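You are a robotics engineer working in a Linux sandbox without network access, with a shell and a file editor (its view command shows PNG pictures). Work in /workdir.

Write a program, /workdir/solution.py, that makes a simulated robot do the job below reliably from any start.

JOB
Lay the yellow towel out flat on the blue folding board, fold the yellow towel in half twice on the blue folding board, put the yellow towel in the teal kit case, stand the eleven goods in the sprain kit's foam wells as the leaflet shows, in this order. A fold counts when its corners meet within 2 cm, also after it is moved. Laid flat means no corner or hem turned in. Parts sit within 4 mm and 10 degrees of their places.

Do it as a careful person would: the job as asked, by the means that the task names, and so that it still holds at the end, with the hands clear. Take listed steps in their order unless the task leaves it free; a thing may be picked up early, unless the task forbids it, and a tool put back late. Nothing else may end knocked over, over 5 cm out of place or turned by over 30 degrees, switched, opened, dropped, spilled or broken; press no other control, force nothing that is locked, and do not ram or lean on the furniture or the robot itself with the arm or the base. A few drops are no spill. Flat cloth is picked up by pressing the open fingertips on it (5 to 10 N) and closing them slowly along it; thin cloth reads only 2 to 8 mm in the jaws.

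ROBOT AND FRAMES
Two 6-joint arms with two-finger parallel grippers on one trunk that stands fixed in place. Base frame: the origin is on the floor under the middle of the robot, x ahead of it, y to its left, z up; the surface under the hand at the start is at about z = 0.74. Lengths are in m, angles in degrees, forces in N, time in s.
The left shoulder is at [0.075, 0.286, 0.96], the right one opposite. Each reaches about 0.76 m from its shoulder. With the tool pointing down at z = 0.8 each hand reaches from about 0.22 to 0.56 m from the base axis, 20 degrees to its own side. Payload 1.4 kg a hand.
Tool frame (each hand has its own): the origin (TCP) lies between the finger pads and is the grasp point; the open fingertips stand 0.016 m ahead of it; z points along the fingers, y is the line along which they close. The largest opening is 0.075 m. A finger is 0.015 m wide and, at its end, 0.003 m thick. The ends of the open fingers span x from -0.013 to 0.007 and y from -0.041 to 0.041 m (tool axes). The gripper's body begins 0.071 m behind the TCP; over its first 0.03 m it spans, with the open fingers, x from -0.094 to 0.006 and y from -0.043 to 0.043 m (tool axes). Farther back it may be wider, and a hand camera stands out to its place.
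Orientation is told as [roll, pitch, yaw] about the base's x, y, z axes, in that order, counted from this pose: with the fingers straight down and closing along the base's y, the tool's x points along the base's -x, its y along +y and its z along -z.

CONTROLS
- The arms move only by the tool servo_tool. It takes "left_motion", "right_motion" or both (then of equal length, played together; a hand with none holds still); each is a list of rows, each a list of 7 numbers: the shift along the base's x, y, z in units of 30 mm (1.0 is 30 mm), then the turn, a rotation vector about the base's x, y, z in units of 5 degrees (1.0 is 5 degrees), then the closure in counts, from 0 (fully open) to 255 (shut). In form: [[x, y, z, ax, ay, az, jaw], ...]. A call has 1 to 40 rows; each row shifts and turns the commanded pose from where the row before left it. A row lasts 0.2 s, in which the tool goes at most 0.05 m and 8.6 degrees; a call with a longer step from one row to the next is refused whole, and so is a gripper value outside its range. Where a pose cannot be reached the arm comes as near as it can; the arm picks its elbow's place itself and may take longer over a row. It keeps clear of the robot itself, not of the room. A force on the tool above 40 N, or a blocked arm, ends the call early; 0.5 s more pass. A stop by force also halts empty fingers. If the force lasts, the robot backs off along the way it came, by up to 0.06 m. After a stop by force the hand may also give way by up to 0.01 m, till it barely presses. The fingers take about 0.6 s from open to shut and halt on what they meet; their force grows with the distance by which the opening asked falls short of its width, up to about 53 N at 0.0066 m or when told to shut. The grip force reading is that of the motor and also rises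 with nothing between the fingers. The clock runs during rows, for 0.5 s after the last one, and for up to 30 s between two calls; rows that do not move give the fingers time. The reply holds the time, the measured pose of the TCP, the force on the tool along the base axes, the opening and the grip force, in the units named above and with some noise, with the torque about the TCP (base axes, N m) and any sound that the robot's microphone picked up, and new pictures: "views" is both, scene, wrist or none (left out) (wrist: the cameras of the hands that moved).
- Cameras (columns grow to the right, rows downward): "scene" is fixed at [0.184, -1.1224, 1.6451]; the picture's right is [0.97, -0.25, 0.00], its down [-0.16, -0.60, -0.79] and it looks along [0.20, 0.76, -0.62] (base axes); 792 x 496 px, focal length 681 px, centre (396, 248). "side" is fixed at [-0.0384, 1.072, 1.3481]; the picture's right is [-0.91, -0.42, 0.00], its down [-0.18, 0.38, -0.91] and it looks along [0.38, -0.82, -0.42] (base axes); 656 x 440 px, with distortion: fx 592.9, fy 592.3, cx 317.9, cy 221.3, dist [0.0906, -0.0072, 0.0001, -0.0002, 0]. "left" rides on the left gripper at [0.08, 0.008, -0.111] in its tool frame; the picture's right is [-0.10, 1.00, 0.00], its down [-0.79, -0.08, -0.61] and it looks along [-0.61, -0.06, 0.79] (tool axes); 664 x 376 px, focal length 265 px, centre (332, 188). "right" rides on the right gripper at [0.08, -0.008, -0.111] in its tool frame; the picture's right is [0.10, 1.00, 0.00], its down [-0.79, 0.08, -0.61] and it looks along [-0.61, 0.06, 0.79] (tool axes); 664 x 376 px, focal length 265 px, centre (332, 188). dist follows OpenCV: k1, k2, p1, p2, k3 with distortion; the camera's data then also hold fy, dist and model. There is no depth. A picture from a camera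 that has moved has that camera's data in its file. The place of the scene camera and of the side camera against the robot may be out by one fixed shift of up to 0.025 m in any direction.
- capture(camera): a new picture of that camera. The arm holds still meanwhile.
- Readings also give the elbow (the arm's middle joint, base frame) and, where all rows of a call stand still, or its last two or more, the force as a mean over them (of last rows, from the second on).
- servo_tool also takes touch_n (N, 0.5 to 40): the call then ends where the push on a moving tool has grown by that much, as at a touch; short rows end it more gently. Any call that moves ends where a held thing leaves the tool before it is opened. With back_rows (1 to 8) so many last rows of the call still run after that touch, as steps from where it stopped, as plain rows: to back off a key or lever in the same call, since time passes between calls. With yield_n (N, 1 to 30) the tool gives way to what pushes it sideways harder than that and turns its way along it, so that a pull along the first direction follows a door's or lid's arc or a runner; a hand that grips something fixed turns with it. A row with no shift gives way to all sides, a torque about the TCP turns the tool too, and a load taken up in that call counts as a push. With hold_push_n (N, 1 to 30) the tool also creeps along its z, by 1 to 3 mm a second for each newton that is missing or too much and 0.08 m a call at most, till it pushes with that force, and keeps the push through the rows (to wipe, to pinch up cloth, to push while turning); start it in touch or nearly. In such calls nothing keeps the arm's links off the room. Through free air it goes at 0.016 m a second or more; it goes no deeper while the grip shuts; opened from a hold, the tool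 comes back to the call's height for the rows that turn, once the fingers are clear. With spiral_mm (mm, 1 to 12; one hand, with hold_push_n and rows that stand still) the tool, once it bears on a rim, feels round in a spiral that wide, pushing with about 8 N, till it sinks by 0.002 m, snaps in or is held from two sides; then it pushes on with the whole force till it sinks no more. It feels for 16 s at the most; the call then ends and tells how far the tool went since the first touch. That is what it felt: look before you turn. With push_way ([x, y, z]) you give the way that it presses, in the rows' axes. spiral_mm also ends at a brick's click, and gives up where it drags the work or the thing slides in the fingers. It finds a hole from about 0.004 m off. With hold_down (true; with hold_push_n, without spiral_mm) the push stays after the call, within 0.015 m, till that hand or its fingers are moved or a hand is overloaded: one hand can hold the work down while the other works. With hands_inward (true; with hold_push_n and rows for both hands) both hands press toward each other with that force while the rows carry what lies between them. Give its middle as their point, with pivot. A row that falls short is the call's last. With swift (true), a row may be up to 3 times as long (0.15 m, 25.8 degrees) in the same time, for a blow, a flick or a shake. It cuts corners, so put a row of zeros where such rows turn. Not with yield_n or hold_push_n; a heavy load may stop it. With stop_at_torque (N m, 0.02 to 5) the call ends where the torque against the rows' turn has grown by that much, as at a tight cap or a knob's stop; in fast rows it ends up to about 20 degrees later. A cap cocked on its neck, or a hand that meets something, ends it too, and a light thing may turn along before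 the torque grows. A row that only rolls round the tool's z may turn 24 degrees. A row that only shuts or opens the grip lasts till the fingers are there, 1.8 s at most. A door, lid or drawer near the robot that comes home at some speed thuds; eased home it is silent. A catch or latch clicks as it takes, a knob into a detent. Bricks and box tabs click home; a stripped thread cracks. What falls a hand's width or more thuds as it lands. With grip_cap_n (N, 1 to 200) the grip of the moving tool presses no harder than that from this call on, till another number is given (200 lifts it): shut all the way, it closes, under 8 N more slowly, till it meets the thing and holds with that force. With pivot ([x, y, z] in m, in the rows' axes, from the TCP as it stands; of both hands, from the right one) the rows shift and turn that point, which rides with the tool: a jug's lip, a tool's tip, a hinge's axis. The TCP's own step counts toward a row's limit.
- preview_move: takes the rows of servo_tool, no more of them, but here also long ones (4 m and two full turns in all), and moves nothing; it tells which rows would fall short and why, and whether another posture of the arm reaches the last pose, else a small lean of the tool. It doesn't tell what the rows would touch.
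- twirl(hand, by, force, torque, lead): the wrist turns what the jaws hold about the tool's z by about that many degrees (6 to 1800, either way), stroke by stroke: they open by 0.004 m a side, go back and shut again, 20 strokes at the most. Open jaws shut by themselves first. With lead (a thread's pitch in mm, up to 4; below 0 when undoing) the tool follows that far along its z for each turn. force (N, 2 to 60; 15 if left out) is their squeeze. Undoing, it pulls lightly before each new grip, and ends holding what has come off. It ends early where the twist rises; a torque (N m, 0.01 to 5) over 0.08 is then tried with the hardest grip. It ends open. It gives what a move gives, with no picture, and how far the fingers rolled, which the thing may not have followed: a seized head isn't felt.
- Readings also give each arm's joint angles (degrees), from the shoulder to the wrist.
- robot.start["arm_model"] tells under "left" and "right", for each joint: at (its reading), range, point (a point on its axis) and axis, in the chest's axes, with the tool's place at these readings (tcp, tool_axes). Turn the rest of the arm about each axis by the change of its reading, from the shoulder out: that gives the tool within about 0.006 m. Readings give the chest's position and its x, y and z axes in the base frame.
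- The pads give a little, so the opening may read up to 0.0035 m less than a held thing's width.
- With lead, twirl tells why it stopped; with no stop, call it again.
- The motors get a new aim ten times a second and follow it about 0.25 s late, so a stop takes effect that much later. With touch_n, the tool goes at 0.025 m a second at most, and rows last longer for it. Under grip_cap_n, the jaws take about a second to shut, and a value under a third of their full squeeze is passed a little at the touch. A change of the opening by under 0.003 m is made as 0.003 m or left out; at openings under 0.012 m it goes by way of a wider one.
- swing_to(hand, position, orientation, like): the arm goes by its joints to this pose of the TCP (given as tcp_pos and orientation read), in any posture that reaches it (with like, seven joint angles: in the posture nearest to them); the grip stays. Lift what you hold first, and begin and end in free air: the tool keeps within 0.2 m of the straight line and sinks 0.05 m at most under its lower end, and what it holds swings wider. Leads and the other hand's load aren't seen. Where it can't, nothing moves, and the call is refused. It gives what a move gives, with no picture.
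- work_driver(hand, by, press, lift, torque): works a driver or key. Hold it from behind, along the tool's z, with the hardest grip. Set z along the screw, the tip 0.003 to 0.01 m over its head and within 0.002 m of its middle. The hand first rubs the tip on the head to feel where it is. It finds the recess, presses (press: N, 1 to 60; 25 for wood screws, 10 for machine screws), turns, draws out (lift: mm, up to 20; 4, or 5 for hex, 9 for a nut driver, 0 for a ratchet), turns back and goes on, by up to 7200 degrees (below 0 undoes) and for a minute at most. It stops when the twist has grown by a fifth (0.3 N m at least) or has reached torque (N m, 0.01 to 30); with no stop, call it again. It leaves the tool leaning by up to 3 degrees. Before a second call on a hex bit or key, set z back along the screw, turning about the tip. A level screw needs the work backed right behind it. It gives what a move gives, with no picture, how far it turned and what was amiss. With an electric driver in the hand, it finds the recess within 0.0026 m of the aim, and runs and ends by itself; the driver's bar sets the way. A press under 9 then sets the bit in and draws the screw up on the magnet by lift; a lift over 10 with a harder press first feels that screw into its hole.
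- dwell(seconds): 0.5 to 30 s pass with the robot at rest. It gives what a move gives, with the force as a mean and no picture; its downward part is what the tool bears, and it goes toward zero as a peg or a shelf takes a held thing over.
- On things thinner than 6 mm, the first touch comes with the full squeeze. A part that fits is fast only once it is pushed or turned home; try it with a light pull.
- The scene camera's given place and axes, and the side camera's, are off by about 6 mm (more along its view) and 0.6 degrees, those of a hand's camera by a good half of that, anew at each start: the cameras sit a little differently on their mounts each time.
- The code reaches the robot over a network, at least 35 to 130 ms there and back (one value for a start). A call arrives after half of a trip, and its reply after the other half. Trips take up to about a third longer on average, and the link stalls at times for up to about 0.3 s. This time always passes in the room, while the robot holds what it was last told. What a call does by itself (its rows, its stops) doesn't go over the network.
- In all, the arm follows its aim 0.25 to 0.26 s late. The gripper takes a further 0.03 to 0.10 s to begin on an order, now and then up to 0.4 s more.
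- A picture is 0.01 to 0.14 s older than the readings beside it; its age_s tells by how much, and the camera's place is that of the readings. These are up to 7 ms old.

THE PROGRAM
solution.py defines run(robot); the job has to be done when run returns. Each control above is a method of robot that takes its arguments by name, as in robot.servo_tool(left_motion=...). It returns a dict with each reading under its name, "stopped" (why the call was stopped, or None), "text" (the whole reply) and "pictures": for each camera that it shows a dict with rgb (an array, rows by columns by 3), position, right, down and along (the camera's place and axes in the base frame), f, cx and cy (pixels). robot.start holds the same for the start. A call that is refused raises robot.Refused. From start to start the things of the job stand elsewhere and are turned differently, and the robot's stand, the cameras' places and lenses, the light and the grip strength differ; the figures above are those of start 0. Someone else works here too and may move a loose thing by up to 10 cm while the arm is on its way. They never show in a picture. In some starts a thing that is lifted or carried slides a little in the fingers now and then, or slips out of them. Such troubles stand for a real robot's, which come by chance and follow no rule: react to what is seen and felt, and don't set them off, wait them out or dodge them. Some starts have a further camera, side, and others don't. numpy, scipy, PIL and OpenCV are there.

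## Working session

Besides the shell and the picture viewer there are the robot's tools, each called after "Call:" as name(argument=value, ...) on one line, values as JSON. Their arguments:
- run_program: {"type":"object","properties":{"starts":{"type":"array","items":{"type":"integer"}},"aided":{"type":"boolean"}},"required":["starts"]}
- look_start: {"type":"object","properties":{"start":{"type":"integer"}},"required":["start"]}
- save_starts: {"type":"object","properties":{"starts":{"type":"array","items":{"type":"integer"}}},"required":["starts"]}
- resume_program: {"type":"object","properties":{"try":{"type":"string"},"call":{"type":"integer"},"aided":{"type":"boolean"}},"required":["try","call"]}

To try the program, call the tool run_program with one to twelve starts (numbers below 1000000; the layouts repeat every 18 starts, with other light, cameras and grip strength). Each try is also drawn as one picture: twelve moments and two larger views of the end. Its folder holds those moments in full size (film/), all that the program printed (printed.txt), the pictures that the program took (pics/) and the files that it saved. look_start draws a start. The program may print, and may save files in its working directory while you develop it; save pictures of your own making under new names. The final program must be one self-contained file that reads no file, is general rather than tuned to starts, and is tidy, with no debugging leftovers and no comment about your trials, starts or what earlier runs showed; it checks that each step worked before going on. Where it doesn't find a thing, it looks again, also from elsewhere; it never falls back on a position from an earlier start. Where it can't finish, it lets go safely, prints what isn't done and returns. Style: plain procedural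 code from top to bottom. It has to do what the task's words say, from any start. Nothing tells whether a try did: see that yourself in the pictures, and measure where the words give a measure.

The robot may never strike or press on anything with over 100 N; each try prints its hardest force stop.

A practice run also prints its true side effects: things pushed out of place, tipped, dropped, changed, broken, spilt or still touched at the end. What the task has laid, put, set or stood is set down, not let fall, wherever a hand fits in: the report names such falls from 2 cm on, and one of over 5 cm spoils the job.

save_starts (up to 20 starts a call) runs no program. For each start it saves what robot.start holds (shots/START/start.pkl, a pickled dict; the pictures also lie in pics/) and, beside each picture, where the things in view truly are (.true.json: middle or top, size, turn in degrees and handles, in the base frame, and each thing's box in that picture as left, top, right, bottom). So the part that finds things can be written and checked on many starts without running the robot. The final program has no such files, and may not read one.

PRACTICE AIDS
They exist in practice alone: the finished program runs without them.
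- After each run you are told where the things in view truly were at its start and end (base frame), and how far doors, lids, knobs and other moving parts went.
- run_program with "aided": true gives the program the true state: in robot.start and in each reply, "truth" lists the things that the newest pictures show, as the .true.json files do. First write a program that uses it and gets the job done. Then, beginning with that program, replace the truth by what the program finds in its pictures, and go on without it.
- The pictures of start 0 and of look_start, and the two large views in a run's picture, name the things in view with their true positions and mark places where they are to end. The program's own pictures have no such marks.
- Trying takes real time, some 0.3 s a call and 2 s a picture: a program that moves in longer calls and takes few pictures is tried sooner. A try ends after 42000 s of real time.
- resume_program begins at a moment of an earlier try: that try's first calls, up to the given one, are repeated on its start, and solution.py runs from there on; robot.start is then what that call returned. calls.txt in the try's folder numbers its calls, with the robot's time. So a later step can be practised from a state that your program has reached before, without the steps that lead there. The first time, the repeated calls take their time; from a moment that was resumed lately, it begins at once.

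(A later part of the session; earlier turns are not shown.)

```bash
cd /workdir && cat src/a_core.py src/b_sight.py
```

```text
"""Flatten and fold the towel, put it in the sprain kit's case, and stand the goods in their wells.

Lengths are in metres and angles in radians. A pose is a pair (position, rotation matrix) in the base frame.
"""
from types import SimpleNamespace

import cv2
import numpy as np
from scipy import ndimage
from scipy.optimize import least_squares
from scipy.spatial.transform import Rotation

DEG = np.pi / 180
UP = np.array([0.0, 0.0, 1.0])
HANDS = ("left", "right")
SIDE = {"left": 1, "right": -1}
OTHER = {"left": "right", "right": "left"}

# The arms and their hands.
SHOULDER_UP = 0.0409
SHOULDER = np.array([0.02, 0.0, 0.0])
UPPER_ARM = np.array([0.0, 0.0, 0.264])
FOREARM = np.array([0.245, 0.0, 0.06])
WRIST = np.array([0.074, 0.0, 0.0])
HAND = np.array([0.1663, 0.0, -0.044])
STRAIGHT = -np.arctan2(FOREARM[0], FOREARM[2])
TOOL_AXES = np.array([[0.0, 0.0, 1.0], [0.0, 1.0, 0.0], [-1.0, 0.0, 0.0]])
POINTING_DOWN = np.diag([-1.0, 1.0, -1.0])
FINGERTIPS = np.array([0.004, 0.0, 0.016])
OPEN = 0.075
JOINT_FRICTION = np.array([0.3, 1.7, 1.05, 1.35, 1.05, 1.15]) * DEG
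STIFFNESS = np.array([80, 80, 80, 20, 20, 20])
BEAM_MIDDLE, BEAM_HALF = np.array([0.04, 0.0, 0.82]), np.array([0.122, 0.435, 0.034])
HOME = np.array([0, 15, 0, 72, 0, 0]) * DEG

# The table, the board and the case. The case's x runs from the towel's bay to the foam.
TABLE_Z = 0.74
BOARD_HALF, BOARD_Z = np.array([0.1883, 0.2083]), 0.746
CASE_HALF, RIM_Z, FOAM_Z, FLOOR_Z = np.array([0.168, 0.110]), 0.763, 0.7575, 0.744
BAY_MIDDLE, BAY_HALF = np.array([-0.0625, 0.0]), np.array([0.102, 0.106])
WELL_PLAY = 0.001

# Half the width (and half the depth, for the box) and the height of each kind of goods.
GOODS = {
    "bandage": (0.021, 0.050),
    "jar": (0.0195, 0.041),
    "can": (0.0175, 0.090),
    "roll": (0.021, 0.025),
    "box": (0.011, 0.055),
    "vial": (0.008, 0.052),
}
BOX_HALF = np.array([0.020, 0.011])

# The leaflet's plan, in its order: which kind goes where in the case.
WELLS = [
    ("bandage", (0.135, 0.0795)), ("bandage", (0.135, 0.0265)),
    ("jar", (0.135, -0.0787)), ("can", (0.135, -0.0265)),
    ("roll", (0.076, 0.0795)), ("roll", (0.076, 0.0265)),
    ("box", (0.076, -0.0177)),
    ("vial", (0.0911, -0.0568)), ("vial", (0.0911, -0.0878)),
    ("vial", (0.0611, -0.0568)), ("vial", (0.0611, -0.0878)),
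]

S = SimpleNamespace()


class Stuck(Exception):
    """A step cannot be finished."""


# ---------------------------------------------------------------------------------------------- geometry

def rotation(axis, angle):
    """Rotation matrices about the x, y or z axis."""
    i, j = (axis + 1) % 3, (axis + 2) % 3
    m = np.zeros(np.shape(angle) + (3, 3))
    m[..., axis, axis] = 1
    m[..., i, i] = m[..., j, j] = np.cos(angle)
    m[..., j, i] = np.sin(angle)
    m[..., i, j] = -m[..., j, i]
    return m


def rot_x(a):
    return rotation(0, a)


def rot_y(a):
    return rotation(1, a)


def rot_z(a):
    return rotation(2, a)


def turned(axes, v):
    return (axes @ np.asarray(v, float)[..., None])[..., 0]


def stack(*parts):
    return np.stack(np.broadcast_arrays(*parts), -1)


def combinations(*options):
    return [grid.ravel() for grid in np.meshgrid(*options, indexing="ij")]


def turn_of(vector):
    return cv2.Rodrigues(np.asarray(vector, float))[0]


def vector_of(turn):
    return Rotation.from_matrix(turn).as_rotvec()


def wrap(a, period=2 * np.pi):
    return (a + period / 2) % period - period / 2


def norm(v):
    return np.linalg.norm(v, axis=-1)


def unit(v):
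    return v / (norm(v)[..., None] + 1e-12)


def heading_of(v):
    return np.arctan2(v[..., 1], v[..., 0])


def direction(a):
    return np.stack([np.cos(a), np.sin(a)], -1)


def at_height(xy, z):
    xy = np.asarray(xy, float)[..., :2]
    return np.concatenate([xy, np.broadcast_to(z, xy.shape[:-1])[..., None]], -1)


def from_frame(frame, xy):
    """Points given in a level frame (x, y, yaw), in the base frame."""
    return np.asarray(xy)[..., :2] @ rot_z(frame[2])[:2, :2].T + frame[:2]


def to_frame(frame, xy):
    return (np.asarray(xy)[..., :2] - frame[:2]) @ rot_z(frame[2])[:2, :2]


def outside_box(xy, half):
    """Signed distance from a centred rectangle or box."""
    d = np.abs(xy) - half
    return norm(np.maximum(d, 0)) + np.minimum(d.max(-1), 0)


def attitude(heading, tilt):
    """Tool axes that close on a level line across `heading`, the fingers leaning that way by `tilt`."""
    return rot_z(heading) @ rot_y(-tilt) @ POINTING_DOWN


def blend(a, b, share):
    return a[0] + (b[0] - a[0]) * share, turn_of(vector_of(b[1] @ a[1].T) * share) @ a[1]


# -------------------------------------------------------------------------------------------- kinematics

def arm_points(hand, q):
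    """The elbow, the two wrist joints and the TCP, with the tool's axes, for one set of joint angles or many."""
    swing, pitches = rot_z(q[..., 0]), np.cumsum(q[..., 1:4], -1)
    upper, fore, wrist = (swing @ rot_y(pitches[..., i]) for i in range(3))
    tool = wrist @ rot_z(q[..., 4]) @ rot_x(q[..., 5])
    elbow = S.base[hand] + swing @ SHOULDER + upper @ UPPER_ARM
    joint = elbow + fore @ FOREARM
    centre = joint + wrist @ WRIST
    return elbow, joint, centre, centre + tool @ HAND, tool @ TOOL_AXES


def forward(hand, q):
    return arm_points(hand, q)[3:]


def inverse(hand, pose):
    """The joint angles for one pose or many; the elbow comes out straight where it is too far."""
    tool = pose[1] @ TOOL_AXES.T
    centre = pose[0] - S.base[hand] - tool @ HAND
    swing = heading_of(centre)
    m = rot_z(-swing) @ tool
    pitch, yaw = np.arctan2(-m[..., 2, 0], m[..., 0, 0]), np.arcsin(np.clip(m[..., 1, 0], -1, 1))
    roll = np.arctan2(-m[..., 1, 2], m[..., 1, 1])
    out = norm(centre[..., :2]) - SHOULDER[0] - WRIST[0] * np.cos(pitch)
    up = centre[..., 2] + WRIST[0] * np.sin(pitch)
    a, b = norm(UPPER_ARM), norm(FOREARM)
    bend = np.arccos(np.clip((out ** 2 + up ** 2 - a ** 2 - b ** 2) / (2 * a * b), -1, 1))
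    shoulder = np.arctan2(out, up) - np.arctan2(b * np.sin(bend), a + b * np.cos(bend))
    elbow = bend + STRAIGHT
    return stack(swing, shoulder, elbow, pitch - shoulder - elbow, yaw, roll)


def jacobian(hand, q):
    places = forward(hand, q + np.vstack([np.zeros(6), 1e-6 * np.eye(6)]))[0]
    return (places[1:] - places[0]).T / 1e-6


def joints_for(hand, pose):
    """The motor angles that put the real tool at a pose."""
    part = S.x[PART[hand]]
    q = inverse(hand, (pose[0] - part[SHIFT], pose[1]))
    return q - joint_errors(part, q, S.play[hand]) - S.slack[hand]


def room_of(hand, q):
    """How far the joints stay from their ends and the elbow from being stretched."""
    low, high = S.limits[hand]
    return np.minimum(np.minimum(q - low, high - q).min(-1), 0.5 * (q[..., 2] - STRAIGHT - 20 * DEG))


def tool_pose(hand):
    return real_pose(hand, S.x[PART[hand]], S.q[hand], S.play[hand], S.slack[hand])


def bearing(hand, xy):
    return heading_of(np.asarray(xy)[..., :2] - S.base[hand][:2])


def opening(hand):
    return S.reply[hand + "_gripper_width"]


def read_pose(reply, hand):
    turn = Rotation.from_euler("xyz", reply[hand + "_orientation"], degrees=True).as_matrix()
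    return np.array(reply[hand + "_tcp_pos"]), turn @ POINTING_DOWN


def take_readings(reply):
    S.reply = reply
    S.q = {hand: inverse(hand, read_pose(reply, hand)) for hand in HANDS}


def set_up(robot):
    S.__dict__.clear()
    S.robot, S.base, S.limits, S.play, S.jaw, S.aim, S.friction, S.doubt = robot, {}, {}, {}, {}, {}, {}, {}
    for hand in HANDS:
        model = robot.start["arm_model"][hand]
        S.base[hand] = np.round(robot.start["chest position"], 3) + model["point"][0] + SHOULDER_UP * UP
        ends = (np.delete(model["range"], 2, 0).T - [0, 0, 90, 0, 90, 0]) * DEG
        S.limits[hand] = np.sort(ends * [-SIDE[hand], 1, 1, 1, SIDE[hand], -SIDE[hand]], 0)
        S.play[hand], S.jaw[hand], S.aim[hand] = np.zeros(6), OPEN, read_pose(robot.start, hand)
        S.friction[hand] = JOINT_FRICTION.copy()
        S.doubt[hand] = np.eye(2) * (0.2 * JOINT_FRICTION[:, None, None]) ** 2
    take_readings(robot.start)


# ---------------------------------------------------------------------------------------------- pictures

def sample(image, uv):
    """Bilinear values of an image at pixel positions."""
    flat = (uv.reshape(-1, 2) - 0.5).clip(-9, 9999).astype(np.float32)
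    count = len(flat)
    grid = np.resize(flat, (count // 512 + 1, 512, 2)) if count else np.zeros((1, 1, 2), np.float32)
    values = cv2.remap(image.astype(np.float32, copy=False), grid, None, cv2.INTER_LINEAR,
                       borderMode=cv2.BORDER_REPLICATE)
    return values.reshape(-1, *image.shape[2:])[:count].reshape(uv.shape[:-1] + image.shape[2:])


def project(view, points):
    local = (points - view.pose[0]) @ view.pose[1]
    return view.centre + view.f * local[..., :2] / np.maximum(local[..., 2:], 1e-3)


def rays(view, uv):
    return at_height((uv - view.centre) / view.f, 1.0) @ view.pose[1].T


def on_level(view, uv, z):
    """Where the rays through these pixels meet a height."""
    ray = rays(view, uv)
    return view.pose[0] + ray * ((z - view.pose[0][2]) / np.minimum(ray[..., 2], -1e-3))[..., None]


def in_sight(view, uv):
    """Which pixel positions lie in the picture and are not hidden by the camera's own hand."""
    inside = (uv > 1).all(-1) & (uv < 2 * view.centre - 1).all(-1)
    return inside & (sample(view.hidden, uv) == 0)


def pixels_of(mask):
    return np.argwhere(mask)[:, ::-1] + 0.5


def grow(mask, pixels):
    disc = cv2.getStructuringElement(cv2.MORPH_ELLIPSE, (2 * abs(pixels) + 1,) * 2)
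    return (cv2.dilate if pixels > 0 else cv2.erode)(mask.astype(np.uint8), disc) > 0


def table_colour(view):
    """The colour of the bare table top in a picture."""
    uv = np.mgrid[2:2 * view.centre[0]:4, 2:2 * view.centre[1]:4].reshape(2, -1).T
    xy = on_level(view, uv, TABLE_Z)[:, :2]
    rgb = sample(view.rgb, uv[outside_box(xy - [0.5, 0], [0.3, 0.6]) < 0]) + 2
    rgb = rgb[(np.abs(np.log(rgb / rgb[:, 1:2]) - [0, 0, -0.1]) < [0.16, 1, 0.2]).all(1)]
    if len(rgb) < 50:
        return None
    return np.median(rgb[rgb[:, 1] >= np.percentile(rgb[:, 1], 75)], 0)


def hand_outline(hand, width):
    """The part of a wrist picture that the hand hides at an opening."""
    camera = SimpleNamespace(pose=camera_mount(hand, S.x), f=S.lens[hand][0], centre=S.lens[hand][1])
    mask = np.zeros((2 * camera.centre[::-1]).astype(int), np.uint8)
    parts = [(FINGER + [0, width / 2, 0]) * [1, side, 1] for side in (1, -1)] + [PALM]
    for part in parts:
        for first in range(0, len(part) - 4, 4):
            cv2.fillConvexPoly(mask, cv2.convexHull(project(camera, part[first:first + 8]).astype(np.int32)), 1)
    return grow(mask, 4 if hand in S.fingers_seen else 12).astype(np.float32)


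def make_view(camera, picture):
    """A picture with its camera's pose and its colours taken against the table's."""
    view = SimpleNamespace(camera=camera, f=picture["f"], centre=np.array([picture["cx"], picture["cy"]]))
    view.rgb = picture["rgb"].astype(np.float32)
    if camera in HANDS:
        place, axes = given_pose(picture)
        axes = axes @ S.mount[camera][1].T
        view.q, view.play = inverse(camera, (place - axes @ S.mount[camera][0], axes)), S.play[camera].copy()
        view.hidden = hand_outline(camera, opening(camera))
    else:
        view.hidden = np.zeros(view.rgb.shape[:2], np.float32)
    view.slack = np.zeros(SLACK.size)
    view.pose = camera_pose(view, S.x, view.slack)
    table = table_colour(view)
    if camera not in S.white:
        S.white[camera] = table if table is not None else np.array([190.0, 190.0, 170.0])
    white = S.white[camera]
    exposure = np.clip(table[1] / white[1], 0.7, 1.4) if table is not None else 1.0
    view.shade = (cv2.GaussianBlur(view.rgb, (0, 0), 0.7) + 2) / (white * exposure).astype(np.float32)
    red, green, blue = np.moveaxis(view.shade, 2, 0)
    view.warm, view.cool, view.light = np.log(red / green), np.log(blue / green), green
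    warm, cool = view.warm, view.cool
    view.blue = (cool > 0.27) & (warm > -0.33) & (warm < 0) & (green > 0.15) & (green < 0.7)
    view.teal = (warm < -0.3) & (cool > 0.04) & (cool < 0.3) & (green > 0.2)
    view.yellow = (cool < -0.25) & (warm > -0.06) & (warm < 0.2) & (green > 0.1)
    view.bare = (np.abs(warm - 0.02) < 0.13) & (cool > -0.25) & (cool < 0.09) & (green > 0.33)
    view.pale = (np.abs(warm) < 0.12) & (np.abs(cool) < 0.16) & (green > 0.55)
    view.foamy = np.minimum(1.3 * red - 0.3 * green, 0.5)
    if camera in HANDS and camera not in S.fingers_seen and opening(camera) > 0.07:
        see_fingers(view)
        view.pose = camera_pose(view, S.x, view.slack)
    return view


def level_grid(middle, half, step):
    """Points of a level grid; rows run along x and columns along y."""
    x, y = (np.arange(-h, h + step / 2, step) for h in np.broadcast_to(half, 2))
    return np.stack(np.meshgrid(x, y, indexing="ij"), -1) + np.asarray(middle)[:2]


# ------------------------------------------------------------------------------------------- calibration
# One Kalman filter holds the places of the board and the case, each arm's joint errors and camera mount,
# and the scene camera's error. Every picture of the board's or the case's edges refines it.

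BOARD, CASE = slice(0, 3), slice(3, 6)
PART = {"left": slice(6, 28), "right": slice(28, 50), "scene": slice(50, 56)}
OFFSET, BACKLASH, DROOP, SHIFT = slice(0, 6), slice(6, 12), 12, slice(13, 16)
MOUNT_TURN, MOUNT_SHIFT = slice(16, 19), slice(19, 22)
ARM_MEAN = np.r_[np.zeros(6), np.array([-0.05, -0.05, 0, -0.2, -0.15, -0.25, 0.6]) * DEG, np.zeros(9)]
ARM_SPREAD = np.r_[np.array([0.7, 0.7, 0.7, 3.5, 2.5, 4, 0.1, 0.1, 0.15, 0.2, 0.2, 0.2, 0.5]) * DEG,
                   [0.005] * 3, [0.45 * DEG] * 3, [0.004] * 3]
SCENE_SPREAD = np.r_[[0.7 * DEG] * 3, [0.016] * 3]
SLACK = np.r_[np.array([0.1, 0.12, 0.15, 0.25, 0.25, 0.25]) * DEG, [0.0007] * 3]
FINGER = np.array([[x, y, z] for z, low, thick in ((0.016, -0.006, 0.003), (-0.013, -0.026, 0.011),
                                                   (-0.04, -0.07, 0.026), (-0.062, -0.094, 0.028))
                   for x, y in ((0.007, 0), (0.005, thick), (low, 0), (low, 0.003))])
PALM = np.array([[x, y, z] for z, y0 in ((-0.057, 0.036), (-0.072, 0.046), (-0.1, 0.046))
                 for x in (0.006, -0.094) for y in (-y0, y0)])
FINGER_EDGES = np.array([[(-0.023, 0.0002, -0.008), (-0.010, 0.0002, 0.010)],
                         [(0.0058, 0.0008, 0.0156), (0.0058, 0.0022, 0.0156)],
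                         [(0.006, 0.0036, 0.013), (0.006, 0.0068, -0.006)]])


def joint_errors(part, q, play):
    droop = part[DROOP] * np.cos(q[..., 1:4].sum(-1, keepdims=True)) * np.eye(6)[3]
    return part[OFFSET] + part[BACKLASH] * play + droop


def real_pose(hand, part, q, play, slack):
    tcp, axes = forward(hand, q + joint_errors(part, q, play) + slack)
    return tcp + part[SHIFT], axes
< truncated lines 388-414 >
...   points = [middle + (normal + along * normal[::-1]) * half for normal in normals]
    return np.vstack(points), np.repeat(normals, count, 0)


def well_edges(kind, middle):
    if kind == "box":
        return rectangle_edges(middle, BOX_HALF + WELL_PLAY, 5, 0.7)
    count = 14 if kind == "vial" else 24
    normals = direction(np.arange(count) * 2 * np.pi / count)
    return middle + normals * (GOODS[kind][0] + WELL_PLAY), normals


def picture_normals(view, points, normals):
    """Pixel positions of points on level edges, and the edges' outward normals in the picture."""
    uv = project(view, points)
    along = unit(project(view, points + 0.001 * np.cross(UP, normals)) - uv)
    across = np.stack([along[:, 1], -along[:, 0]], 1)
    return uv, across * np.sign(((project(view, points + 0.001 * normals) - uv) * across).sum(1))[:, None]


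def edge_facing(view, points, normals):
    """Above zero where a level edge's normal points away from the camera."""
    sight = points - view.pose[0]
    return (sight[:, :2] * normals[:, :2]).sum(1) / np.abs(sight[:, 2])


def find_rise(profiles, steps):
    """Place and size of the steepest rise in each profile."""
    slope = profiles[:, 2:] - profiles[:, :-2]
    best, rows = slope[:, 1:-1].argmax(1) + 1, np.arange(len(slope))
    before, peak, after = slope[rows, best - 1], slope[rows, best], slope[rows, best + 1]
    shift = np.clip((before - after) / (2 * (before - 2 * peak + after) - 1e-9), -1, 1)
    return steps[best + 1] + shift * (steps[1] - steps[0]), peak


def outline_matches(view, frame, x, reach):
    """Pixels where the board's or the case's colour meets the table, each with the nearest model point."""
    half, top, colour = (BOARD_HALF, BOARD_Z, view.blue) if frame is BOARD else (CASE_HALF, RIM_Z, view.teal)
    table = grow(grow(view.bare, -2), 2)
    patches = ndimage.label(~table & (view.hidden == 0))[0]
    within = project(view, at_height(from_frame(x[frame], level_grid((0, 0), 0.8 * half, 0.02)), top))
    within = within[in_sight(view, within) & (sample(colour, within) > 0.5)].astype(int)
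    counts = np.bincount(patches[within[:, 1], within[:, 0]], minlength=patches.max() + 1)
    colour = colour & (counts > 0.15 * len(within))[patches]
    border = grow(grow(colour, -1) if frame is BOARD else colour, 3) & ~table & grow(table, 1)
    uv = pixels_of(border & (view.hidden == 0))
    local = to_frame(x[frame], on_level(view, uv, top))
    keep = np.flatnonzero(np.abs(outside_box(local, half)) < reach)
    keep = keep[::len(keep) // 120 + 1]
    uv, local = uv[keep], local[keep]
    side = np.eye(2)[(np.abs(local) - half).argmax(1)]
    normals = side * np.sign(local)
    local = local * (1 - side) + normals * half
    normals = at_height(normals, 0.0) @ rot_z(x[frame][2]).T
    points = at_height(from_frame(x[frame], local), top)
    points[edge_facing(view, points, normals) < 0, 2] = TABLE_Z + 0.001
    return at_height(local, points[:, 2]), uv, picture_normals(view, points, normals)[1], len(uv)


def rim_matches(view, frame, x, reach):
    """The sharp edges near the board's outline, or near the far side of the case's rim."""
    half, top = (BOARD_HALF, BOARD_Z) if frame is BOARD else (CASE_HALF, RIM_Z)
    local, normals = rectangle_edges(0, half, *((30, 0.96) if frame is BOARD else (16, 0.85)))
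    normals = at_height(normals, 0.0) @ rot_z(x[frame][2]).T
    points = at_height(from_frame(x[frame], local), top)
    near = edge_facing(view, points, normals) < 0.03
    points[near, 2] = TABLE_Z + 0.001
    uv, across = picture_normals(view, points, normals)
    steps = np.arange(-reach - 1.5, reach + 1.6, 0.5)
    lines = uv[:, None] + steps[:, None] * across[:, None]
    usable = in_sight(view, lines).all(1) & ~behind_goods(view, points) & ~(near & (frame is CASE))
    usable &= (sample(view.yellow, lines).max(1) == 0) & (sample(view.pale, lines[:, -1]) > 0.5)
    usable &= sample(view.pale, lines[:, 0]) < 0.5
    offset, size = find_rise(sample(view.shade[..., 0], lines), steps)
    good = usable & (size > 0.05) & (np.abs(offset) < reach)
    return at_height(local, points[:, 2])[good], (uv + across * offset[:, None])[good], across[good], usable.sum()


def well_matches(view, frame, x, reach, slide=0):
    """The edges of the empty wells, after sliding their pattern by up to `slide` pixels to its best fit."""
    parts = [well_edges(*WELLS[i]) for i in range(len(WELLS)) if i not in S.filled or len(S.filled) == len(WELLS)]
    local, normals = (np.vstack(p) for p in zip(*parts))
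    points = at_height(from_frame(x[frame], local), FOAM_Z)
    uv, across = picture_normals(view, points, at_height(normals, 0.0) @ rot_z(x[frame][2]).T)
    clear = ~behind_goods(view, points)
    if slide:
        spots = uv[clear] + level_grid((0, 0), slide, 1.5).reshape(-1, 1, 2)
        rise = sample(view.foamy, spots + 2.5 * across[clear]) - sample(view.foamy, spots - 2.5 * across[clear])
        votes = (np.clip(rise, -0.1, 0.1) * in_sight(view, spots)).sum(1)
        uv = uv + level_grid((0, 0), slide, 1.5).reshape(-1, 2)[votes.argmax()]
    steps = np.arange(-reach - 1.5, reach + 1.6, 0.5)
    lines = uv[:, None] + steps[:, None] * across[:, None]
    profiles = sample(view.foamy, lines)
    usable = clear & in_sight(view, lines).all(1) & (sample(view.yellow, lines).max(1) == 0)
    offset, size = find_rise(profiles, steps)
    good = usable & (size > 0.02) & (np.abs(offset) < reach)
    return at_height(local, FOAM_Z)[good], (uv + across * offset[:, None])[good], across[good], usable.sum()


def behind_goods(view, points):
    """Which points the goods that already stand in the case may hide."""
    hidden = np.zeros(len(points), bool)
    for i in S.filled:
        kind, middle = WELLS[i]
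        radius = norm(BOX_HALF) if kind == "box" else GOODS[kind][0]
        for z in np.linspace(FOAM_Z, FLOOR_Z + GOODS[kind][1], 6):
            crossing = points + (view.pose[0] - points) * ((z - points[:, 2:]) / (view.pose[0][2] - points[:, 2:]))
            hidden |= norm(to_frame(S.x[CASE], crossing) - middle) < radius + 0.004
    return hidden


def edge_rows(view, frame, x, matches):
    """Pixel misfits of matched edge points, with their slopes by the thing's place and the camera's motion."""
    local, uv, across, _ = matches
    points = at_height(from_frame(x[frame], local), local[:, 2])
    seen = project(view, points)
    depth = (points - view.pose[0]) @ view.pose[1][:, 2]
    slope = np.c_[across * view.f, -(across * (seen - view.centre)).sum(1)] @ view.pose[1].T / depth[:, None]
    by_place = np.c_[slope[:, :2], np.cross(points - at_height(x[frame], 0.0), slope)[:, 2]]
    by_camera = -np.c_[np.cross(points - view.pose[0], slope), slope]
    return ((seen - uv) * across).sum(1), by_place, by_camera


def camera_slopes(view, z):
    """How the camera turns and shifts with each entry of the state and the slack."""
    size = len(S.x)
    slopes = np.zeros((6, len(z)))
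    for i in [*range(size)[PART[view.camera]], *range(size, len(z))]:
        nudged = z + 1e-5 * (np.arange(len(z)) == i)
        place, axes = camera_pose(view, nudged[:size], nudged[size:])
        turn = axes @ view.pose[1].T
        slopes[:, i] = np.r_[turn[2, 1], turn[0, 2], turn[1, 0], place - view.pose[0]] / 1e-5
    return slopes


def fit_view(view, stages, case_spread, looseness):
    """Fit the state to a picture; gives the new state, its information and the share of edges that agree."""
    size = len(S.x)
    spread = S.cov.copy()
    spread[CASE, CASE] += np.diag(np.square([case_spread, case_spread, 5 * case_spread]))
    prior = np.diag(np.r_[np.zeros(size), (SLACK * looseness) ** -2.0])
    prior[:size, :size] = np.linalg.inv(spread)
    start = np.r_[S.x, np.zeros(SLACK.size)]
    z = start.copy()
    view.pose = camera_pose(view, z[:size], z[size:])
    for noise, searches in stages:
        matches = [(frame, search(view, frame, z, *limits)) for search, frame, *limits in searches]
        slopes = camera_slopes(view, z)
        for _ in range(3):
            information, pull, agree = prior.copy(), prior @ (start - z), []
            for frame, found in matches:
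                misfit, by_place, by_camera = edge_rows(view, frame, z, found)
                rows = by_camera @ slopes
                rows[:, frame] = by_place
                weight = 1 / (1 + (misfit / noise) ** 2) / (2.5 * noise) ** 2
                information += rows.T * weight @ rows
                pull -= rows.T @ (weight * misfit)
                agree.append(((np.abs(misfit) < 0.8).sum(), found[3]))
            z = z + np.linalg.solve(information, pull)
            view.pose = camera_pose(view, z[:size], z[size:])
    return z, information, np.array(agree), (z - start) @ prior @ (z - start)


def outline_stage(reach, noise):
    return noise, [(outline_matches, frame, reach) for frame in (BOARD, CASE)]


def edge_stage(reach, noise, slide=0):
    return noise, [(rim_matches, BOARD, reach), (rim_matches, CASE, reach), (well_matches, CASE, reach, slide)]


FINE_FIT = [edge_stage(4, 1.5, 9), edge_stage(3, 1), edge_stage(2.5, 0.5), edge_stage(2, 0.4)]
NEAR_FIT = [outline_stage(0.03, 6), outline_stage(0.015, 2), edge_stage(4, 2, 15)] + FINE_FIT
WIDE_FIT = [outline_stage(0.09, 25), outline_stage(0.06, 12), outline_stage(0.04, 6)] + NEAR_FIT


def locate(view):
    """Refine the view's pose and the calibration by the edges in it; tells whether they agreed."""
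    size = len(S.x)
    view.located = False
    tries = [(FINE_FIT, 0.0002, 1)] * (view.camera in S.known)
    tries += [(WIDE_FIT, 0.0002, 1), (NEAR_FIT, 0.003, 1), (WIDE_FIT, 0.03, 1), (WIDE_FIT, 0.0002, 12)]
    for stages, case_spread, looseness in tries:
        z, information, agree, surprise = fit_view(view, stages, case_spread, looseness)
        view.agree, view.how = agree, (len(stages), case_spread, looseness, round(surprise))
        if agree[:, 0].sum() >= 25 and (agree[:, 0] >= 0.65 * agree[:, 1] - 8).all() and surprise < 45:
            S.x, S.cov = z[:size], np.linalg.inv(information)[:size, :size]
            view.slack, view.located = z[size:], True
            S.known.add(view.camera)
            break
    view.pose = camera_pose(view, S.x, view.slack)
    return view.located


def finger_pixels(view, x):
    """Points on the fingertips' outlines in a wrist picture, with their outward normals."""
    camera = SimpleNamespace(pose=camera_mount(view.camera, x), f=view.f, centre=view.centre)
    points, normals = [], []
    for side in (1, -1):
        for a, b in project(camera, (FINGER_EDGES + [0, opening(view.camera) / 2, 0]) * [1, side, 1]):
            points.append(np.linspace(a, b, 6))
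            normals.append(np.tile(side * unit(b - a)[::-1] * [1, -1], (6, 1)))
    return np.vstack(points), np.vstack(normals)


def see_fingers(view):
    """Refine a hand camera's mount by where the empty fingers show in its picture."""
    bright = np.log(np.minimum(view.shade.max(2), 0.5))
    uv, across = finger_pixels(view, S.x)
    slides = level_grid((0, 0), 15, 1.0).reshape(-1, 1, 2)
    rise = sample(bright, uv + slides + 2 * across) - sample(bright, uv + slides - 2 * across)
    steps = np.arange(-5, 5.1, 0.5)
    uv = uv + slides[np.clip(rise, -0.3, 0.3).sum(1).argmax()]
    offset, size = find_rise(sample(view.shade.max(2), uv[:, None] + steps[:, None] * across[:, None]), steps)
    seen, good = uv + across * offset[:, None], (size > 0.015) & (np.abs(offset) < 3.5)
    slopes = [finger_pixels(view, S.x + 1e-5 * nudge)[0] for nudge in np.eye(len(S.x))[PART[view.camera]][-6:]]
    uv = finger_pixels(view, S.x)[0]
    rows = np.zeros((len(uv), len(S.x)))
    rows[:, PART[view.camera]][:, -6:] = ((np.array(slopes) - uv) * across).sum(2).T / 1e-5
    misfit, weight = ((seen - uv) * across).sum(1), good / 1.2 ** 2
    for _ in range(4):
        cov = np.linalg.inv(np.linalg.inv(S.cov) + rows.T * weight @ rows)
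        change = cov @ rows.T @ (weight * misfit)
        left = misfit - rows @ change
        weight = good / (1 + (left / 0.5) ** 2) / 1.2 ** 2
    view.fingers = left, good, change[PART[view.camera]][-6:]
    if ((np.abs(left) < 0.8) & good).reshape(6, 6).mean(1).min() > 0.6:
        S.x, S.cov = S.x + change, cov
        S.fingers_seen.add(view.camera)
        view.hidden = hand_outline(view.camera, opening(view.camera))


def rough_place(views, half, top, colour, yaws):
    """Slide the outline of the board or the case over the colours seen on the table."""
    step = 0.01
    grid = level_grid((0.5, 0), (0.6, 0.9), step)
    own, bare, dark = np.zeros((3,) + grid.shape[:2], np.float32)
    for view in views:
        uv = project(view, at_height(grid, top))
        own += sample(getattr(view, colour), uv) * in_sight(view, uv)
        bare += sample(view.pale, uv) * in_sight(view, uv)
        dark += sample((view.light < 0.5) & ~view.blue & ~view.teal & ~view.yellow, uv) * in_sight(view, uv)
        bare += sample(view.blue & (colour != "blue"), uv) * in_sight(view, uv)
    best = (-np.inf,)
    for yaw in yaws:
        local = to_frame(np.array([0, 0, yaw]), level_grid((0, 0), 0.32, step))
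        distance = outside_box(local, half)
        inside, around = distance < 0, (distance >= 0) & (distance < 0.04)
        foam = inside & (local[..., 0] > BAY_MIDDLE[0] + BAY_HALF[0]) & (colour == "teal")
        score = cv2.filter2D(own, -1, (inside - 0.7 * foam - around).astype(np.float32))
        score += cv2.filter2D(bare, -1, (0.3 * around - inside).astype(np.float32))
        score += cv2.filter2D(dark, -1, 0.4 * foam.astype(np.float32))
        cell = np.unravel_index(score.argmax(), score.shape)
        best = max(best, (score[cell], *grid[cell], yaw))
    if best[0] < 100:
        raise Stuck("the board or the case is not to be seen")
    return np.array(best[1:])


def begin_calibration(pictures):
    S.mount, S.lens, S.white, S.known, S.fingers_seen, S.filled = {}, {}, {}, set(), set(), set()
    S.slack = {hand: np.zeros(6) for hand in HANDS}
    for camera in PART:
        picture = pictures[camera]
        place, axes = given_pose(picture)
        tcp, tool = read_pose(S.reply, camera) if camera in HANDS else (np.zeros(3), np.eye(3))
        S.mount[camera] = tool.T @ (place - tcp), tool.T @ axes
        S.lens[camera] = picture["f"], np.array([picture["cx"], picture["cy"]])
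    S.x = np.r_[np.zeros(6), ARM_MEAN, ARM_MEAN, np.zeros(6)]
    root = np.diag(np.r_[[0.05, 0.05, 0.15] * 2, ARM_SPREAD, ARM_SPREAD, SCENE_SPREAD])
    for hand in HANDS:
        root[PART[hand], PART[hand]][SHIFT, OFFSET] = -jacobian(hand, HOME) * ARM_SPREAD[OFFSET]
    S.cov = root @ root.T
    views = [make_view(camera, pictures[camera]) for camera in ("scene", "left", "right")]
    S.x[BOARD] = rough_place(views, BOARD_HALF, BOARD_Z, "blue", np.arange(-40, 41, 5) * DEG)
    S.x[CASE] = rough_place(views, CASE_HALF, FOAM_Z, "teal", np.arange(-180, 180, 5) * DEG)
    for view in views:
        locate(view)
    return views
```

```bash
cd /workdir && cat src/c_move.py
```

```text
# ------------------------------------------------------------------------------------------------ motion
# The joints stick, so each one is aimed ahead of its goal by its friction. A small filter for each joint
# keeps track of that friction and of where the motors are aimed.

def jaw_count(width):
    return float(np.clip(255 * (1 - width / OPEN), 0, 255))


def rows_for(hand, path, widths, push):
    """Rows that lead the motors along a path of joint angles, and how far each joint last turns one way."""
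    q, friction, rows, run = S.q[hand], S.friction[hand], [], np.zeros(6)
    give = push @ jacobian(hand, q) / STIFFNESS
    play = np.clip((inverse(hand, S.aim[hand]) - q) / friction, -1, 1)
    beyond = inverse(hand, S.aim[hand]) - q - play * friction
    for goal, width in zip(path, widths):
        play = np.clip(play + (goal - q) / (0.06 * DEG), -1, 1)
        run = np.where(run * (goal - q) >= 0, run, 0) + goal - q
        beyond = np.where(goal == q, beyond, give)
        q, last, S.aim[hand] = goal, S.aim[hand], forward(hand, goal + friction * play + beyond)
        turn = vector_of(S.aim[hand][1] @ last[1].T)
        rows.append([*(S.aim[hand][0] - last[0]) / 0.03, *turn / (5 * DEG), jaw_count(width)])
    return np.array(rows), run


def learn_friction(hand, run, travel):
    aim, ways = inverse(hand, S.aim[hand]), np.sign(run)
    for j in np.flatnonzero(np.abs(run) > 0.3 * DEG):
        change = min(travel[j] / (15 * DEG), 1) + 0.05
        doubt = S.doubt[hand][j] + np.diag([1, 0.2]) * change * (0.2 * JOINT_FRICTION[j]) ** 2
        slope = np.array([1, ways[j]])
        gain = doubt @ slope / (slope @ doubt @ slope + (0.04 * DEG + 0.07 * JOINT_FRICTION[j]) ** 2)
        surprise = aim[j] - S.q[hand][j] - ways[j] * S.friction[hand][j]
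        change = np.clip(gain[1] * surprise, -0.15 * JOINT_FRICTION[j], 0.15 * JOINT_FRICTION[j])
        S.friction[hand][j] = np.clip(S.friction[hand][j] + change, 0.5 * JOINT_FRICTION[j], 1.5 * JOINT_FRICTION[j])
        S.doubt[hand][j] = doubt - np.outer(gain, slope @ doubt)
        aim[j] -= gain[0] * surprise
    S.aim[hand] = forward(hand, aim)


def split_rows(rows):
    """The same motion, with every row that is too long for one step cut into parts."""
    sizes = np.max([np.maximum(norm(r[:, :3]) / 1.6, norm(r[:, 3:6]) / 1.65) for r in rows.values()], 0)
    parts = np.maximum(np.ceil(sizes), 1).astype(int)
    return {hand: np.repeat(r / np.c_[np.tile(parts[:, None], 6), np.ones(len(r))], parts, 0)
            for hand, r in rows.items()}


def send(rows, **options):
    """Play rows for one hand or both; tells whether they ran to their end."""
    rows = split_rows(rows)
    for first in range(0, len(next(iter(rows.values()))), 40):
        motions = {hand + "_motion": r[first:first + 40].tolist() for hand, r in rows.items()}
        take_readings(S.robot.servo_tool(**motions, **options))
        if S.reply["stopped"] or "out of reach" in S.reply["text"]:
            return False
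    return True


def follow(paths, widths=None, free=True, pushes=None, **options):
    """Move one hand or both along paths of joint angles, with the openings and pushes that go with them."""
    rows, runs, before = {}, {}, S.q
    for hand, path in paths.items():
        width = np.broadcast_to((widths or {}).get(hand, S.jaw[hand]), len(path))
        rows[hand], runs[hand] = rows_for(hand, path, width, pushes[hand] if pushes else np.zeros(3))
        S.jaw[hand] = width[-1]
    done = send(rows, **options)
    for hand, run in runs.items():
        S.play[hand] = np.where(np.abs(run) > 0.3 * DEG, np.sign(run), S.play[hand])
        if not done:
            S.aim[hand] = forward(hand, S.q[hand])
        if not done or "hold_push_n" in options:
            S.doubt[hand][:, 0, 0] += (2 * DEG) ** 2
        elif free and not pushes:
            learn_friction(hand, run, np.abs(S.q[hand] - before[hand]))
    return done


def shares_of(length, stride, ease):
    """How far along a way each row ends; the last rows get shorter when easing out."""
    last = [step for step in (0.002, 0.006, 0.015) if ease and step < stride]
    while sum(last) >= length and last:
        last.pop()
    count = int(np.ceil((length - sum(last)) / stride + 1e-9))
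    return np.cumsum([(length - sum(last)) / count + 1e-9] * count + last[::-1]) / (length + 1e-9 * count)


def way_between(hand, a, b):
    """The length of a move, in which turns of the tool and of the joints count as well."""
    turns = np.abs(joints_for(hand, b) - joints_for(hand, a)) * [0.3, 0.4, 0.35, 0.3, 0.3, 0.3]
    return max(norm(b[0] - a[0]), 0.3 * norm(vector_of(b[1] @ a[1].T)), turns.max())


def glide(plans, stride=0.03, widths=None, **options):
    """Move one hand or both in straight lines through their poses, `stride` at most in each row."""
    now = {hand: tool_pose(hand) for hand in plans}
    paths = {hand: [] for hand in plans}
    legs = list(zip(*plans.values()))
    for poses, leg_stride in zip(legs, np.broadcast_to(stride, len(legs))):
        length = max(way_between(hand, now[hand], pose) for hand, pose in zip(plans, poses))
        for hand, pose in zip(plans, poses):
            shares = shares_of(length, leg_stride, poses is legs[-1])
            paths[hand] += [joints_for(hand, blend(now[hand], pose, share)) for share in shares]
            now[hand] = pose
    return follow(paths, widths, **options)


def swing(poses, widths=None):
    """Move one hand or both through free air, each joint evenly."""
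    length = max(way_between(hand, tool_pose(hand), pose) for hand, pose in poses.items())
    shares = shares_of(length, 0.04, True)[:, None]
    return follow({hand: S.q[hand] + (joints_for(hand, pose) - S.q[hand]) * shares
                   for hand, pose in poses.items()}, widths)


def work_jaws(widths, **options):
    """Change the openings row by row while the hands stay where they are."""
    return follow({hand: [S.q[hand]] * len(widths[hand]) for hand in widths}, widths, **options)


def bear_down(hands, force):
    """Aim the motors so that the hands press straight down on what they touch, without sliding."""
    rows = {}
    for hand in hands:
        give = -force * jacobian(hand, S.q[hand])[2] / STIFFNESS + S.friction[hand] * np.eye(6)[1]
        last, S.aim[hand] = S.aim[hand], forward(hand, S.q[hand] + give)
        step = np.r_[(S.aim[hand][0] - last[0]) / 0.03, vector_of(S.aim[hand][1] @ last[1].T) / (5 * DEG)]
        rows[hand] = np.tile(np.r_[step / 3, jaw_count(S.jaw[hand])], (3, 1))
    send(rows)


def shifted(pose, shift):
    return pose[0] + shift, pose[1]


def look(camera):
    picture = S.robot.capture(camera=camera)["pictures"][camera]
    if camera in HANDS:
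        tcp, axes = read_pose(S.reply, camera)
        place, turn = S.mount[camera]
        S.mount[camera] = place + np.clip(axes.T @ (picture["position"] - tcp) - place, -7e-4, 7e-4) / 5, turn
    view = make_view(camera, picture)
    locate(view)
    if camera in HANDS:
        S.slack[camera] = view.slack[:6]
    return view


# ---------------------------------------------------------------------------------------- choosing poses

def strain_of(hand, q):
    """A cost for postures near the joints' ends or with a stretched elbow."""
    room = room_of(hand, q)
    return np.where(room > 1.5 * DEG, np.maximum(1 - room / (14 * DEG), 0) ** 2, np.inf)


def leaning(heading, toward, tilt, roll=0.0):
    """Tool axes that close across `heading`, rolled about it, with the fingers leaning toward another heading."""
    return rot_z(toward) @ rot_y(-tilt) @ rot_z(heading - toward) @ rot_x(roll) @ POINTING_DOWN


def hand_corners(hand, width):
    """Points that bound a hand and its camera, in the tool's axes, without the fingertips."""
    finger = np.vstack([(FINGER[:8] + FINGER[4:12]) / 2, FINGER[4:]]) + [0, width / 2, 0]
    camera = S.mount[hand][0] + stack(*combinations(*[(-0.012, 0.012)] * 3))
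    return np.vstack([finger, finger * [1, -1, 1], PALM, camera])


def furniture_gap(points):
    """The free distance from points down to the board or the case's rim, and ahead to the leaflet."""
    over_case = outside_box(to_frame(S.x[CASE], points), CASE_HALF) < 0.008
    ahead = S.x[BOARD][0] + BOARD_HALF[0] + 0.02 + 0.35 * (points[..., 2] - TABLE_Z) - points[..., 0]
    return np.minimum(points[..., 2] - np.where(over_case, RIM_Z, BOARD_Z), ahead).min(-1)


def easiest(hand, tip, axes, cost, width):
    """The easiest of these tool axes for having the fingertips at a point; gives the pose and its cost."""
    places = np.broadcast_to(tip - axes @ FINGERTIPS, axes.shape[:-1])
    q = joints_for(hand, (places, axes))
    cost = cost + 2 * strain_of(hand, q)
    best = np.argsort(cost)[:200]
    corners = places[best, None] + hand_corners(hand, width) @ axes[best].transpose(0, 2, 1)
    cost[best[(furniture_gap(corners) < 0.003) | (body_gap(hand, q[best]) < 0.005)]] = np.inf
    best = best[cost[best].argmin()]
    return (places[best], axes[best]), cost[best]


def pose_for_tip(hand, tip, heading, roll=0.0):
    """The easiest pose with the fingertips at a point, closing about across a heading, and its cost."""
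    turns, leans, tilts = combinations(np.arange(-90, 91, 10) * DEG, np.array([-25, 0, 25]) * DEG,
                                       np.arange(-45, 88, 3) * DEG)
    axes = leaning(heading + turns, bearing(hand, tip) + leans, tilts, roll)
    return easiest(hand, tip, axes, turns ** 2 + 0.3 * leans ** 2 + 0.7 * (tilts - 10 * DEG) ** 2, 0.03)


def tip_of(hand):
    tcp, axes = tool_pose(hand)
    return tcp + axes @ FINGERTIPS


def heading_now(hand):
    return heading_of(tool_pose(hand)[1][:, 1]) - np.pi / 2


def roll_now(hand):
    return np.arcsin(tool_pose(hand)[1][2, 1])


def sight_error(camera, points):
    """About how far off points on the table come out when seen from a camera's place."""
    sight = camera - points
    steep = np.maximum(sight[..., 2] / norm(sight), 0.05)
    return np.hypot(0.0045 * norm(sight), 0.004 * np.sqrt(1 - steep ** 2)) / steep


def viewpoint(hand, points, lowest, allowed=None):
    """A pose from which a hand's camera sees as many of the points as it can, closely and steeply."""
    middle = (points.min(0) + points.max(0)) / 2
    turns, tilts, distances, columns, rows = combinations(
        np.arange(-90, 91, 22.5) * DEG, np.arange(-24, 66, 8) * DEG, np.geomspace(0.17, 0.6, 9),
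        [-0.6, 0, 0.6], [-0.45, -0.2])
    axes = attitude(bearing(hand, middle) + turns, tilts)
    place, turn = camera_mount(hand, S.x)
    cameras = middle - turned(axes @ turn, unit(stack(columns, rows, 1))) * distances[:, None]
    places = cameras - axes @ place
    q = joints_for(hand, (places, axes))
    fit = np.isfinite(strain_of(hand, q)) & (np.minimum(places[:, 2], cameras[:, 2] - 0.02) > lowest)
    fit &= (body_gap(hand, q) > 0.03) & (arm_gap(hand, q) > 0.03) & (allowed(places) if allowed else True)
    if not fit.any():
        raise Stuck("there is no place to look from")
    axes, places, cameras, q = axes[fit], places[fit], cameras[fit, None], q[fit]
    local = (points - cameras) @ axes @ turn
    uv = S.lens[hand][1] + S.lens[hand][0] * local[..., :2] / np.maximum(local[..., 2:], 1e-3)
    hidden = grow(hand_outline(hand, OPEN), 6).astype(np.float32)
    seen = in_sight(SimpleNamespace(centre=S.lens[hand][1], hidden=hidden), uv) & (uv[..., 1] > 10)
    errors = np.where(seen, np.minimum(sight_error(cameras, points), 0.009), 0.012).mean(1)
    best = (errors / 0.002 + strain_of(hand, q) + 0.15 * np.abs(q - S.q[hand]).max(1)).argmin()
    return places[best], axes[best]


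def arm_balls(hand, q):
    """Centres and radii of balls that roughly cover an arm with its hand and camera."""
    elbow, joint, centre, tcp, axes = arm_points(hand, q + S.x[PART[hand]][OFFSET])
    links = [elbow + (joint - elbow) * share for share in (0, 0.25, 0.5, 0.75, 1)] + [centre]
    parts = [(-0.044, 0, -0.115), (-0.044, 0, -0.06), (-0.01, 0, -0.015), S.mount[hand][0]]
    centres = np.stack(links + [tcp + axes @ part for part in parts], -2)
    return centres, np.array([0.05, 0.04, 0.04, 0.04, 0.05, 0.05, 0.045, 0.07, 0.045, 0.02])


def arm_gap(hand, q, other_q=None):
    """The free distance between an arm in these postures and the other arm."""
    own, radii = arm_balls(hand, q)
    other = arm_balls(OTHER[hand], S.q[OTHER[hand]] if other_q is None else other_q)[0]
    return (norm(own[..., None, :] - other[..., None, :, :]) - radii - radii[:, None]).min((-1, -2))


def body_gap(hand, q):
    """The free distance between a hand in these postures and the robot's beam, post and shoulder."""
    centres, radii = arm_balls(hand, q)
    centres, radii = centres[..., 5:, :], radii[5:]
    shoulder = centres - S.base[hand]
    shoulder[..., 2] = np.maximum(shoulder[..., 2] - 0.05, 0)
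    gaps = [outside_box(centres - BEAM_MIDDLE, BEAM_HALF), norm(centres[..., :2]) - 0.05, norm(shoulder) - 0.05]
    return (np.min(gaps, 0) - radii).min(-1)
```

```bash
cd /workdir && cat src/d_cloth_sight.py
```

```text
# -------------------------------------------------------------------------------------- seeing the towel

TOWEL_SIDES, CLOTH, MAP_STEP = np.array([0.27, 0.30]), 0.0035, 0.0015


def top_of(layers):
    return BOARD_Z + min(0.0065 * layers - 0.0015, 0.02)


def patch(middle, half):
    return level_grid(middle, half, np.min(half) / 3).reshape(-1, 2)


def towel_shape(views, top=BOARD_Z + CLOTH):
    """The towel's outline as points 2 mm apart, anticlockwise, and which of them were clearly seen."""
    grid = level_grid(S.x[BOARD] - [0, 0.1, 0], BOARD_HALF + [0.1, 0.2], MAP_STEP)
    towel, ground, sure = np.zeros((3,) + grid.shape[:2], bool)
    for view in views:
        free = np.zeros(grid.shape[:2], bool)
        for z in (BOARD_Z, top):
            uv = project(view, at_height(grid, z))
            seen, yellow = in_sight(view, uv), sample(view.yellow, uv) > 0.45
            towel |= seen & yellow
            free |= seen & ~yellow & (sample(grow(view.blue | view.teal | view.pale, 2), uv) > 0.5)
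        ground |= free
        sure |= free & (sight_error(view.pose[0], at_height(grid, BOARD_Z)) < 0.007)
    patches = ndimage.label(grow(grow(towel & ~ground, -2), 2))[0]
    sizes = np.bincount(patches.ravel(), minlength=2)[1:]
    if sizes.max() * MAP_STEP ** 2 < 0.02 * TOWEL_SIDES.prod():
        return None
    mask = ndimage.binary_fill_holes(towel & ~ground & grow(patches == sizes.argmax() + 1, 4))
    cells = max(cv2.findContours(mask.astype(np.uint8), cv2.RETR_EXTERNAL, cv2.CHAIN_APPROX_NONE)[0], key=len)[:, 0]
    line = ndimage.gaussian_filter1d(grid[cells[:, 1], cells[:, 0]], 1, axis=0, mode="wrap")
    run = np.r_[0, np.cumsum(norm(np.diff(line, axis=0)))]
    even = np.arange(0, run[-1], 0.002)
    clear = grow(sure, 3)[cells[:, 1], cells[:, 0]]
    return SimpleNamespace(outline=np.c_[np.interp(even, run, line[:, 0]), np.interp(even, run, line[:, 1])],
                           clear=np.interp(even, run, clear) > 0.5,
                           spread=mask.sum() * MAP_STEP ** 2 / TOWEL_SIDES.prod(), views=views)


def cross(a, b):
    return a[..., 0] * b[..., 1] - a[..., 1] * b[..., 0]


def corner_at(shape, index):
    """The outline at an index as a corner: its point, its two hems, and whether it is a clean right angle."""
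    tip, middles, hems, waves = shape.outline[index], [], [], []
    for side in (1, -1):
        points = np.take(shape.outline, index + side * np.arange(4, 21), 0, mode="wrap")
        middles.append(points.mean(0))
        hems.append(unit(points[9:].mean(0) - points[:8].mean(0)))
        waves.append(np.abs(cross(points - middles[-1], hems[-1])).max())
    meeting = middles[0] + hems[0] * cross(middles[1] - middles[0], hems[1]) / max(cross(*hems), 1e-3)
    sharp = norm(meeting - tip) < 0.008 and cross(*hems) > np.cos(20 * DEG)
    clean = sharp and max(waves) < 0.003 and np.take(shape.clear, index + np.arange(-12, 13), mode="wrap").all()
    return SimpleNamespace(point=meeting if sharp else tip, hems=hems, index=index, clean=clean)


def corners_of(shape):
    """Every clearly seen place where the outline bends sharply outward."""
    ahead, behind = (np.roll(shape.outline, count, 0) - shape.outline for count in (-10, 10))
    bend = np.pi - (heading_of(behind) - heading_of(ahead)) % (2 * np.pi)
    peaks = (bend == ndimage.maximum_filter1d(bend, 21, mode="wrap")) & (bend > 35 * DEG) & shape.clear
    return [corner_at(shape, index) for index in np.flatnonzero(peaks)]


def outermost(shape, scores):
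    """The corner of the outline that scores highest, clean ones being preferred."""
    best = np.where(shape.clear, scores, scores - 1).argmax()
    rivals = [c for c in corners_of(shape) if scores[c.index] > scores[best] - (0.025 if c.clean else 0.008)]
    return max(rivals, key=lambda c: scores[c.index] + 0.02 * c.clean, default=corner_at(shape, best))


def bulge(shape, a, b):
    """How far the outline strays from the straight line on its way from one corner to the next."""
    points = np.roll(shape.outline, -a.index, 0)[:(b.index - a.index) % len(shape.outline) + 1]
    return np.abs(cross(points - a.point, unit(b.point - a.point))).max()


def four_corners(shape):
    """The outline's near right, far right, far left and near left corners."""
    yaw = wrap(cv2.minAreaRect(shape.outline.astype(np.float32))[2] * DEG, np.pi / 2)
    return [outermost(shape, shape.outline @ direction(yaw + turn * DEG)) for turn in (-135, -45, 45, 135)]


def sides_of(corners):
    points = np.array([corner.point for corner in corners])
    return norm(np.roll(points, -1, 0) - points)


def lies_flat(shape):
    corners = four_corners(shape)
    missing = min((np.tile(order, 2) - sides_of(corners) for order in (TOWEL_SIDES, TOWEL_SIDES[::-1])), key=norm)
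    return (all(corner.clean for corner in corners) and missing.max() < 0.016 and shape.spread > 0.94
            and max(bulge(shape, corners[i - 1], corners[i]) for i in range(4)) < 0.012)


def survey_towel(hand, points, top=BOARD_Z + CLOTH, wanted=None):
    """Look at some points, then from elsewhere until the wanted part of the towel's outline is clear."""
    views, places = [], []
    for _ in range(5):
        pose = viewpoint(hand, at_height(points, BOARD_Z), BOARD_Z + 0.13,
                         lambda tcps: np.all([norm(tcps - place) > 0.04 for place in places], 0))
        places.append(pose[0])
        travel(hand, pose, OPEN)
        views.append(look(hand))
        shape = towel_shape(views, top)
        if shape is None:
            points = patch(S.x[BOARD][:2] + 0.15 * direction(len(views) * np.pi / 2), 0.12)
            continue
        unclear = ~shape.clear & (wanted(shape.outline) if wanted else True)
        if unclear.sum() < 5:
            break
        points = np.vstack([shape.outline[unclear][::4] + 0.015 * direction(a * np.pi / 2) for a in range(4)])
    if shape is None:
        raise Stuck("the towel is not to be seen")
    return shape


def look_again(hand, corner, top=BOARD_Z + CLOTH, within=0.03):
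    """A corner as a hand's camera sees it from where it is now, or None where it shows none."""
    shape = towel_shape([look(hand)], top)
    found = [c for c in corners_of(shape) if norm(c.point - corner.point) < within] if shape else []
    return min(found, key=lambda c: norm(c.point - corner.point), default=None)
```

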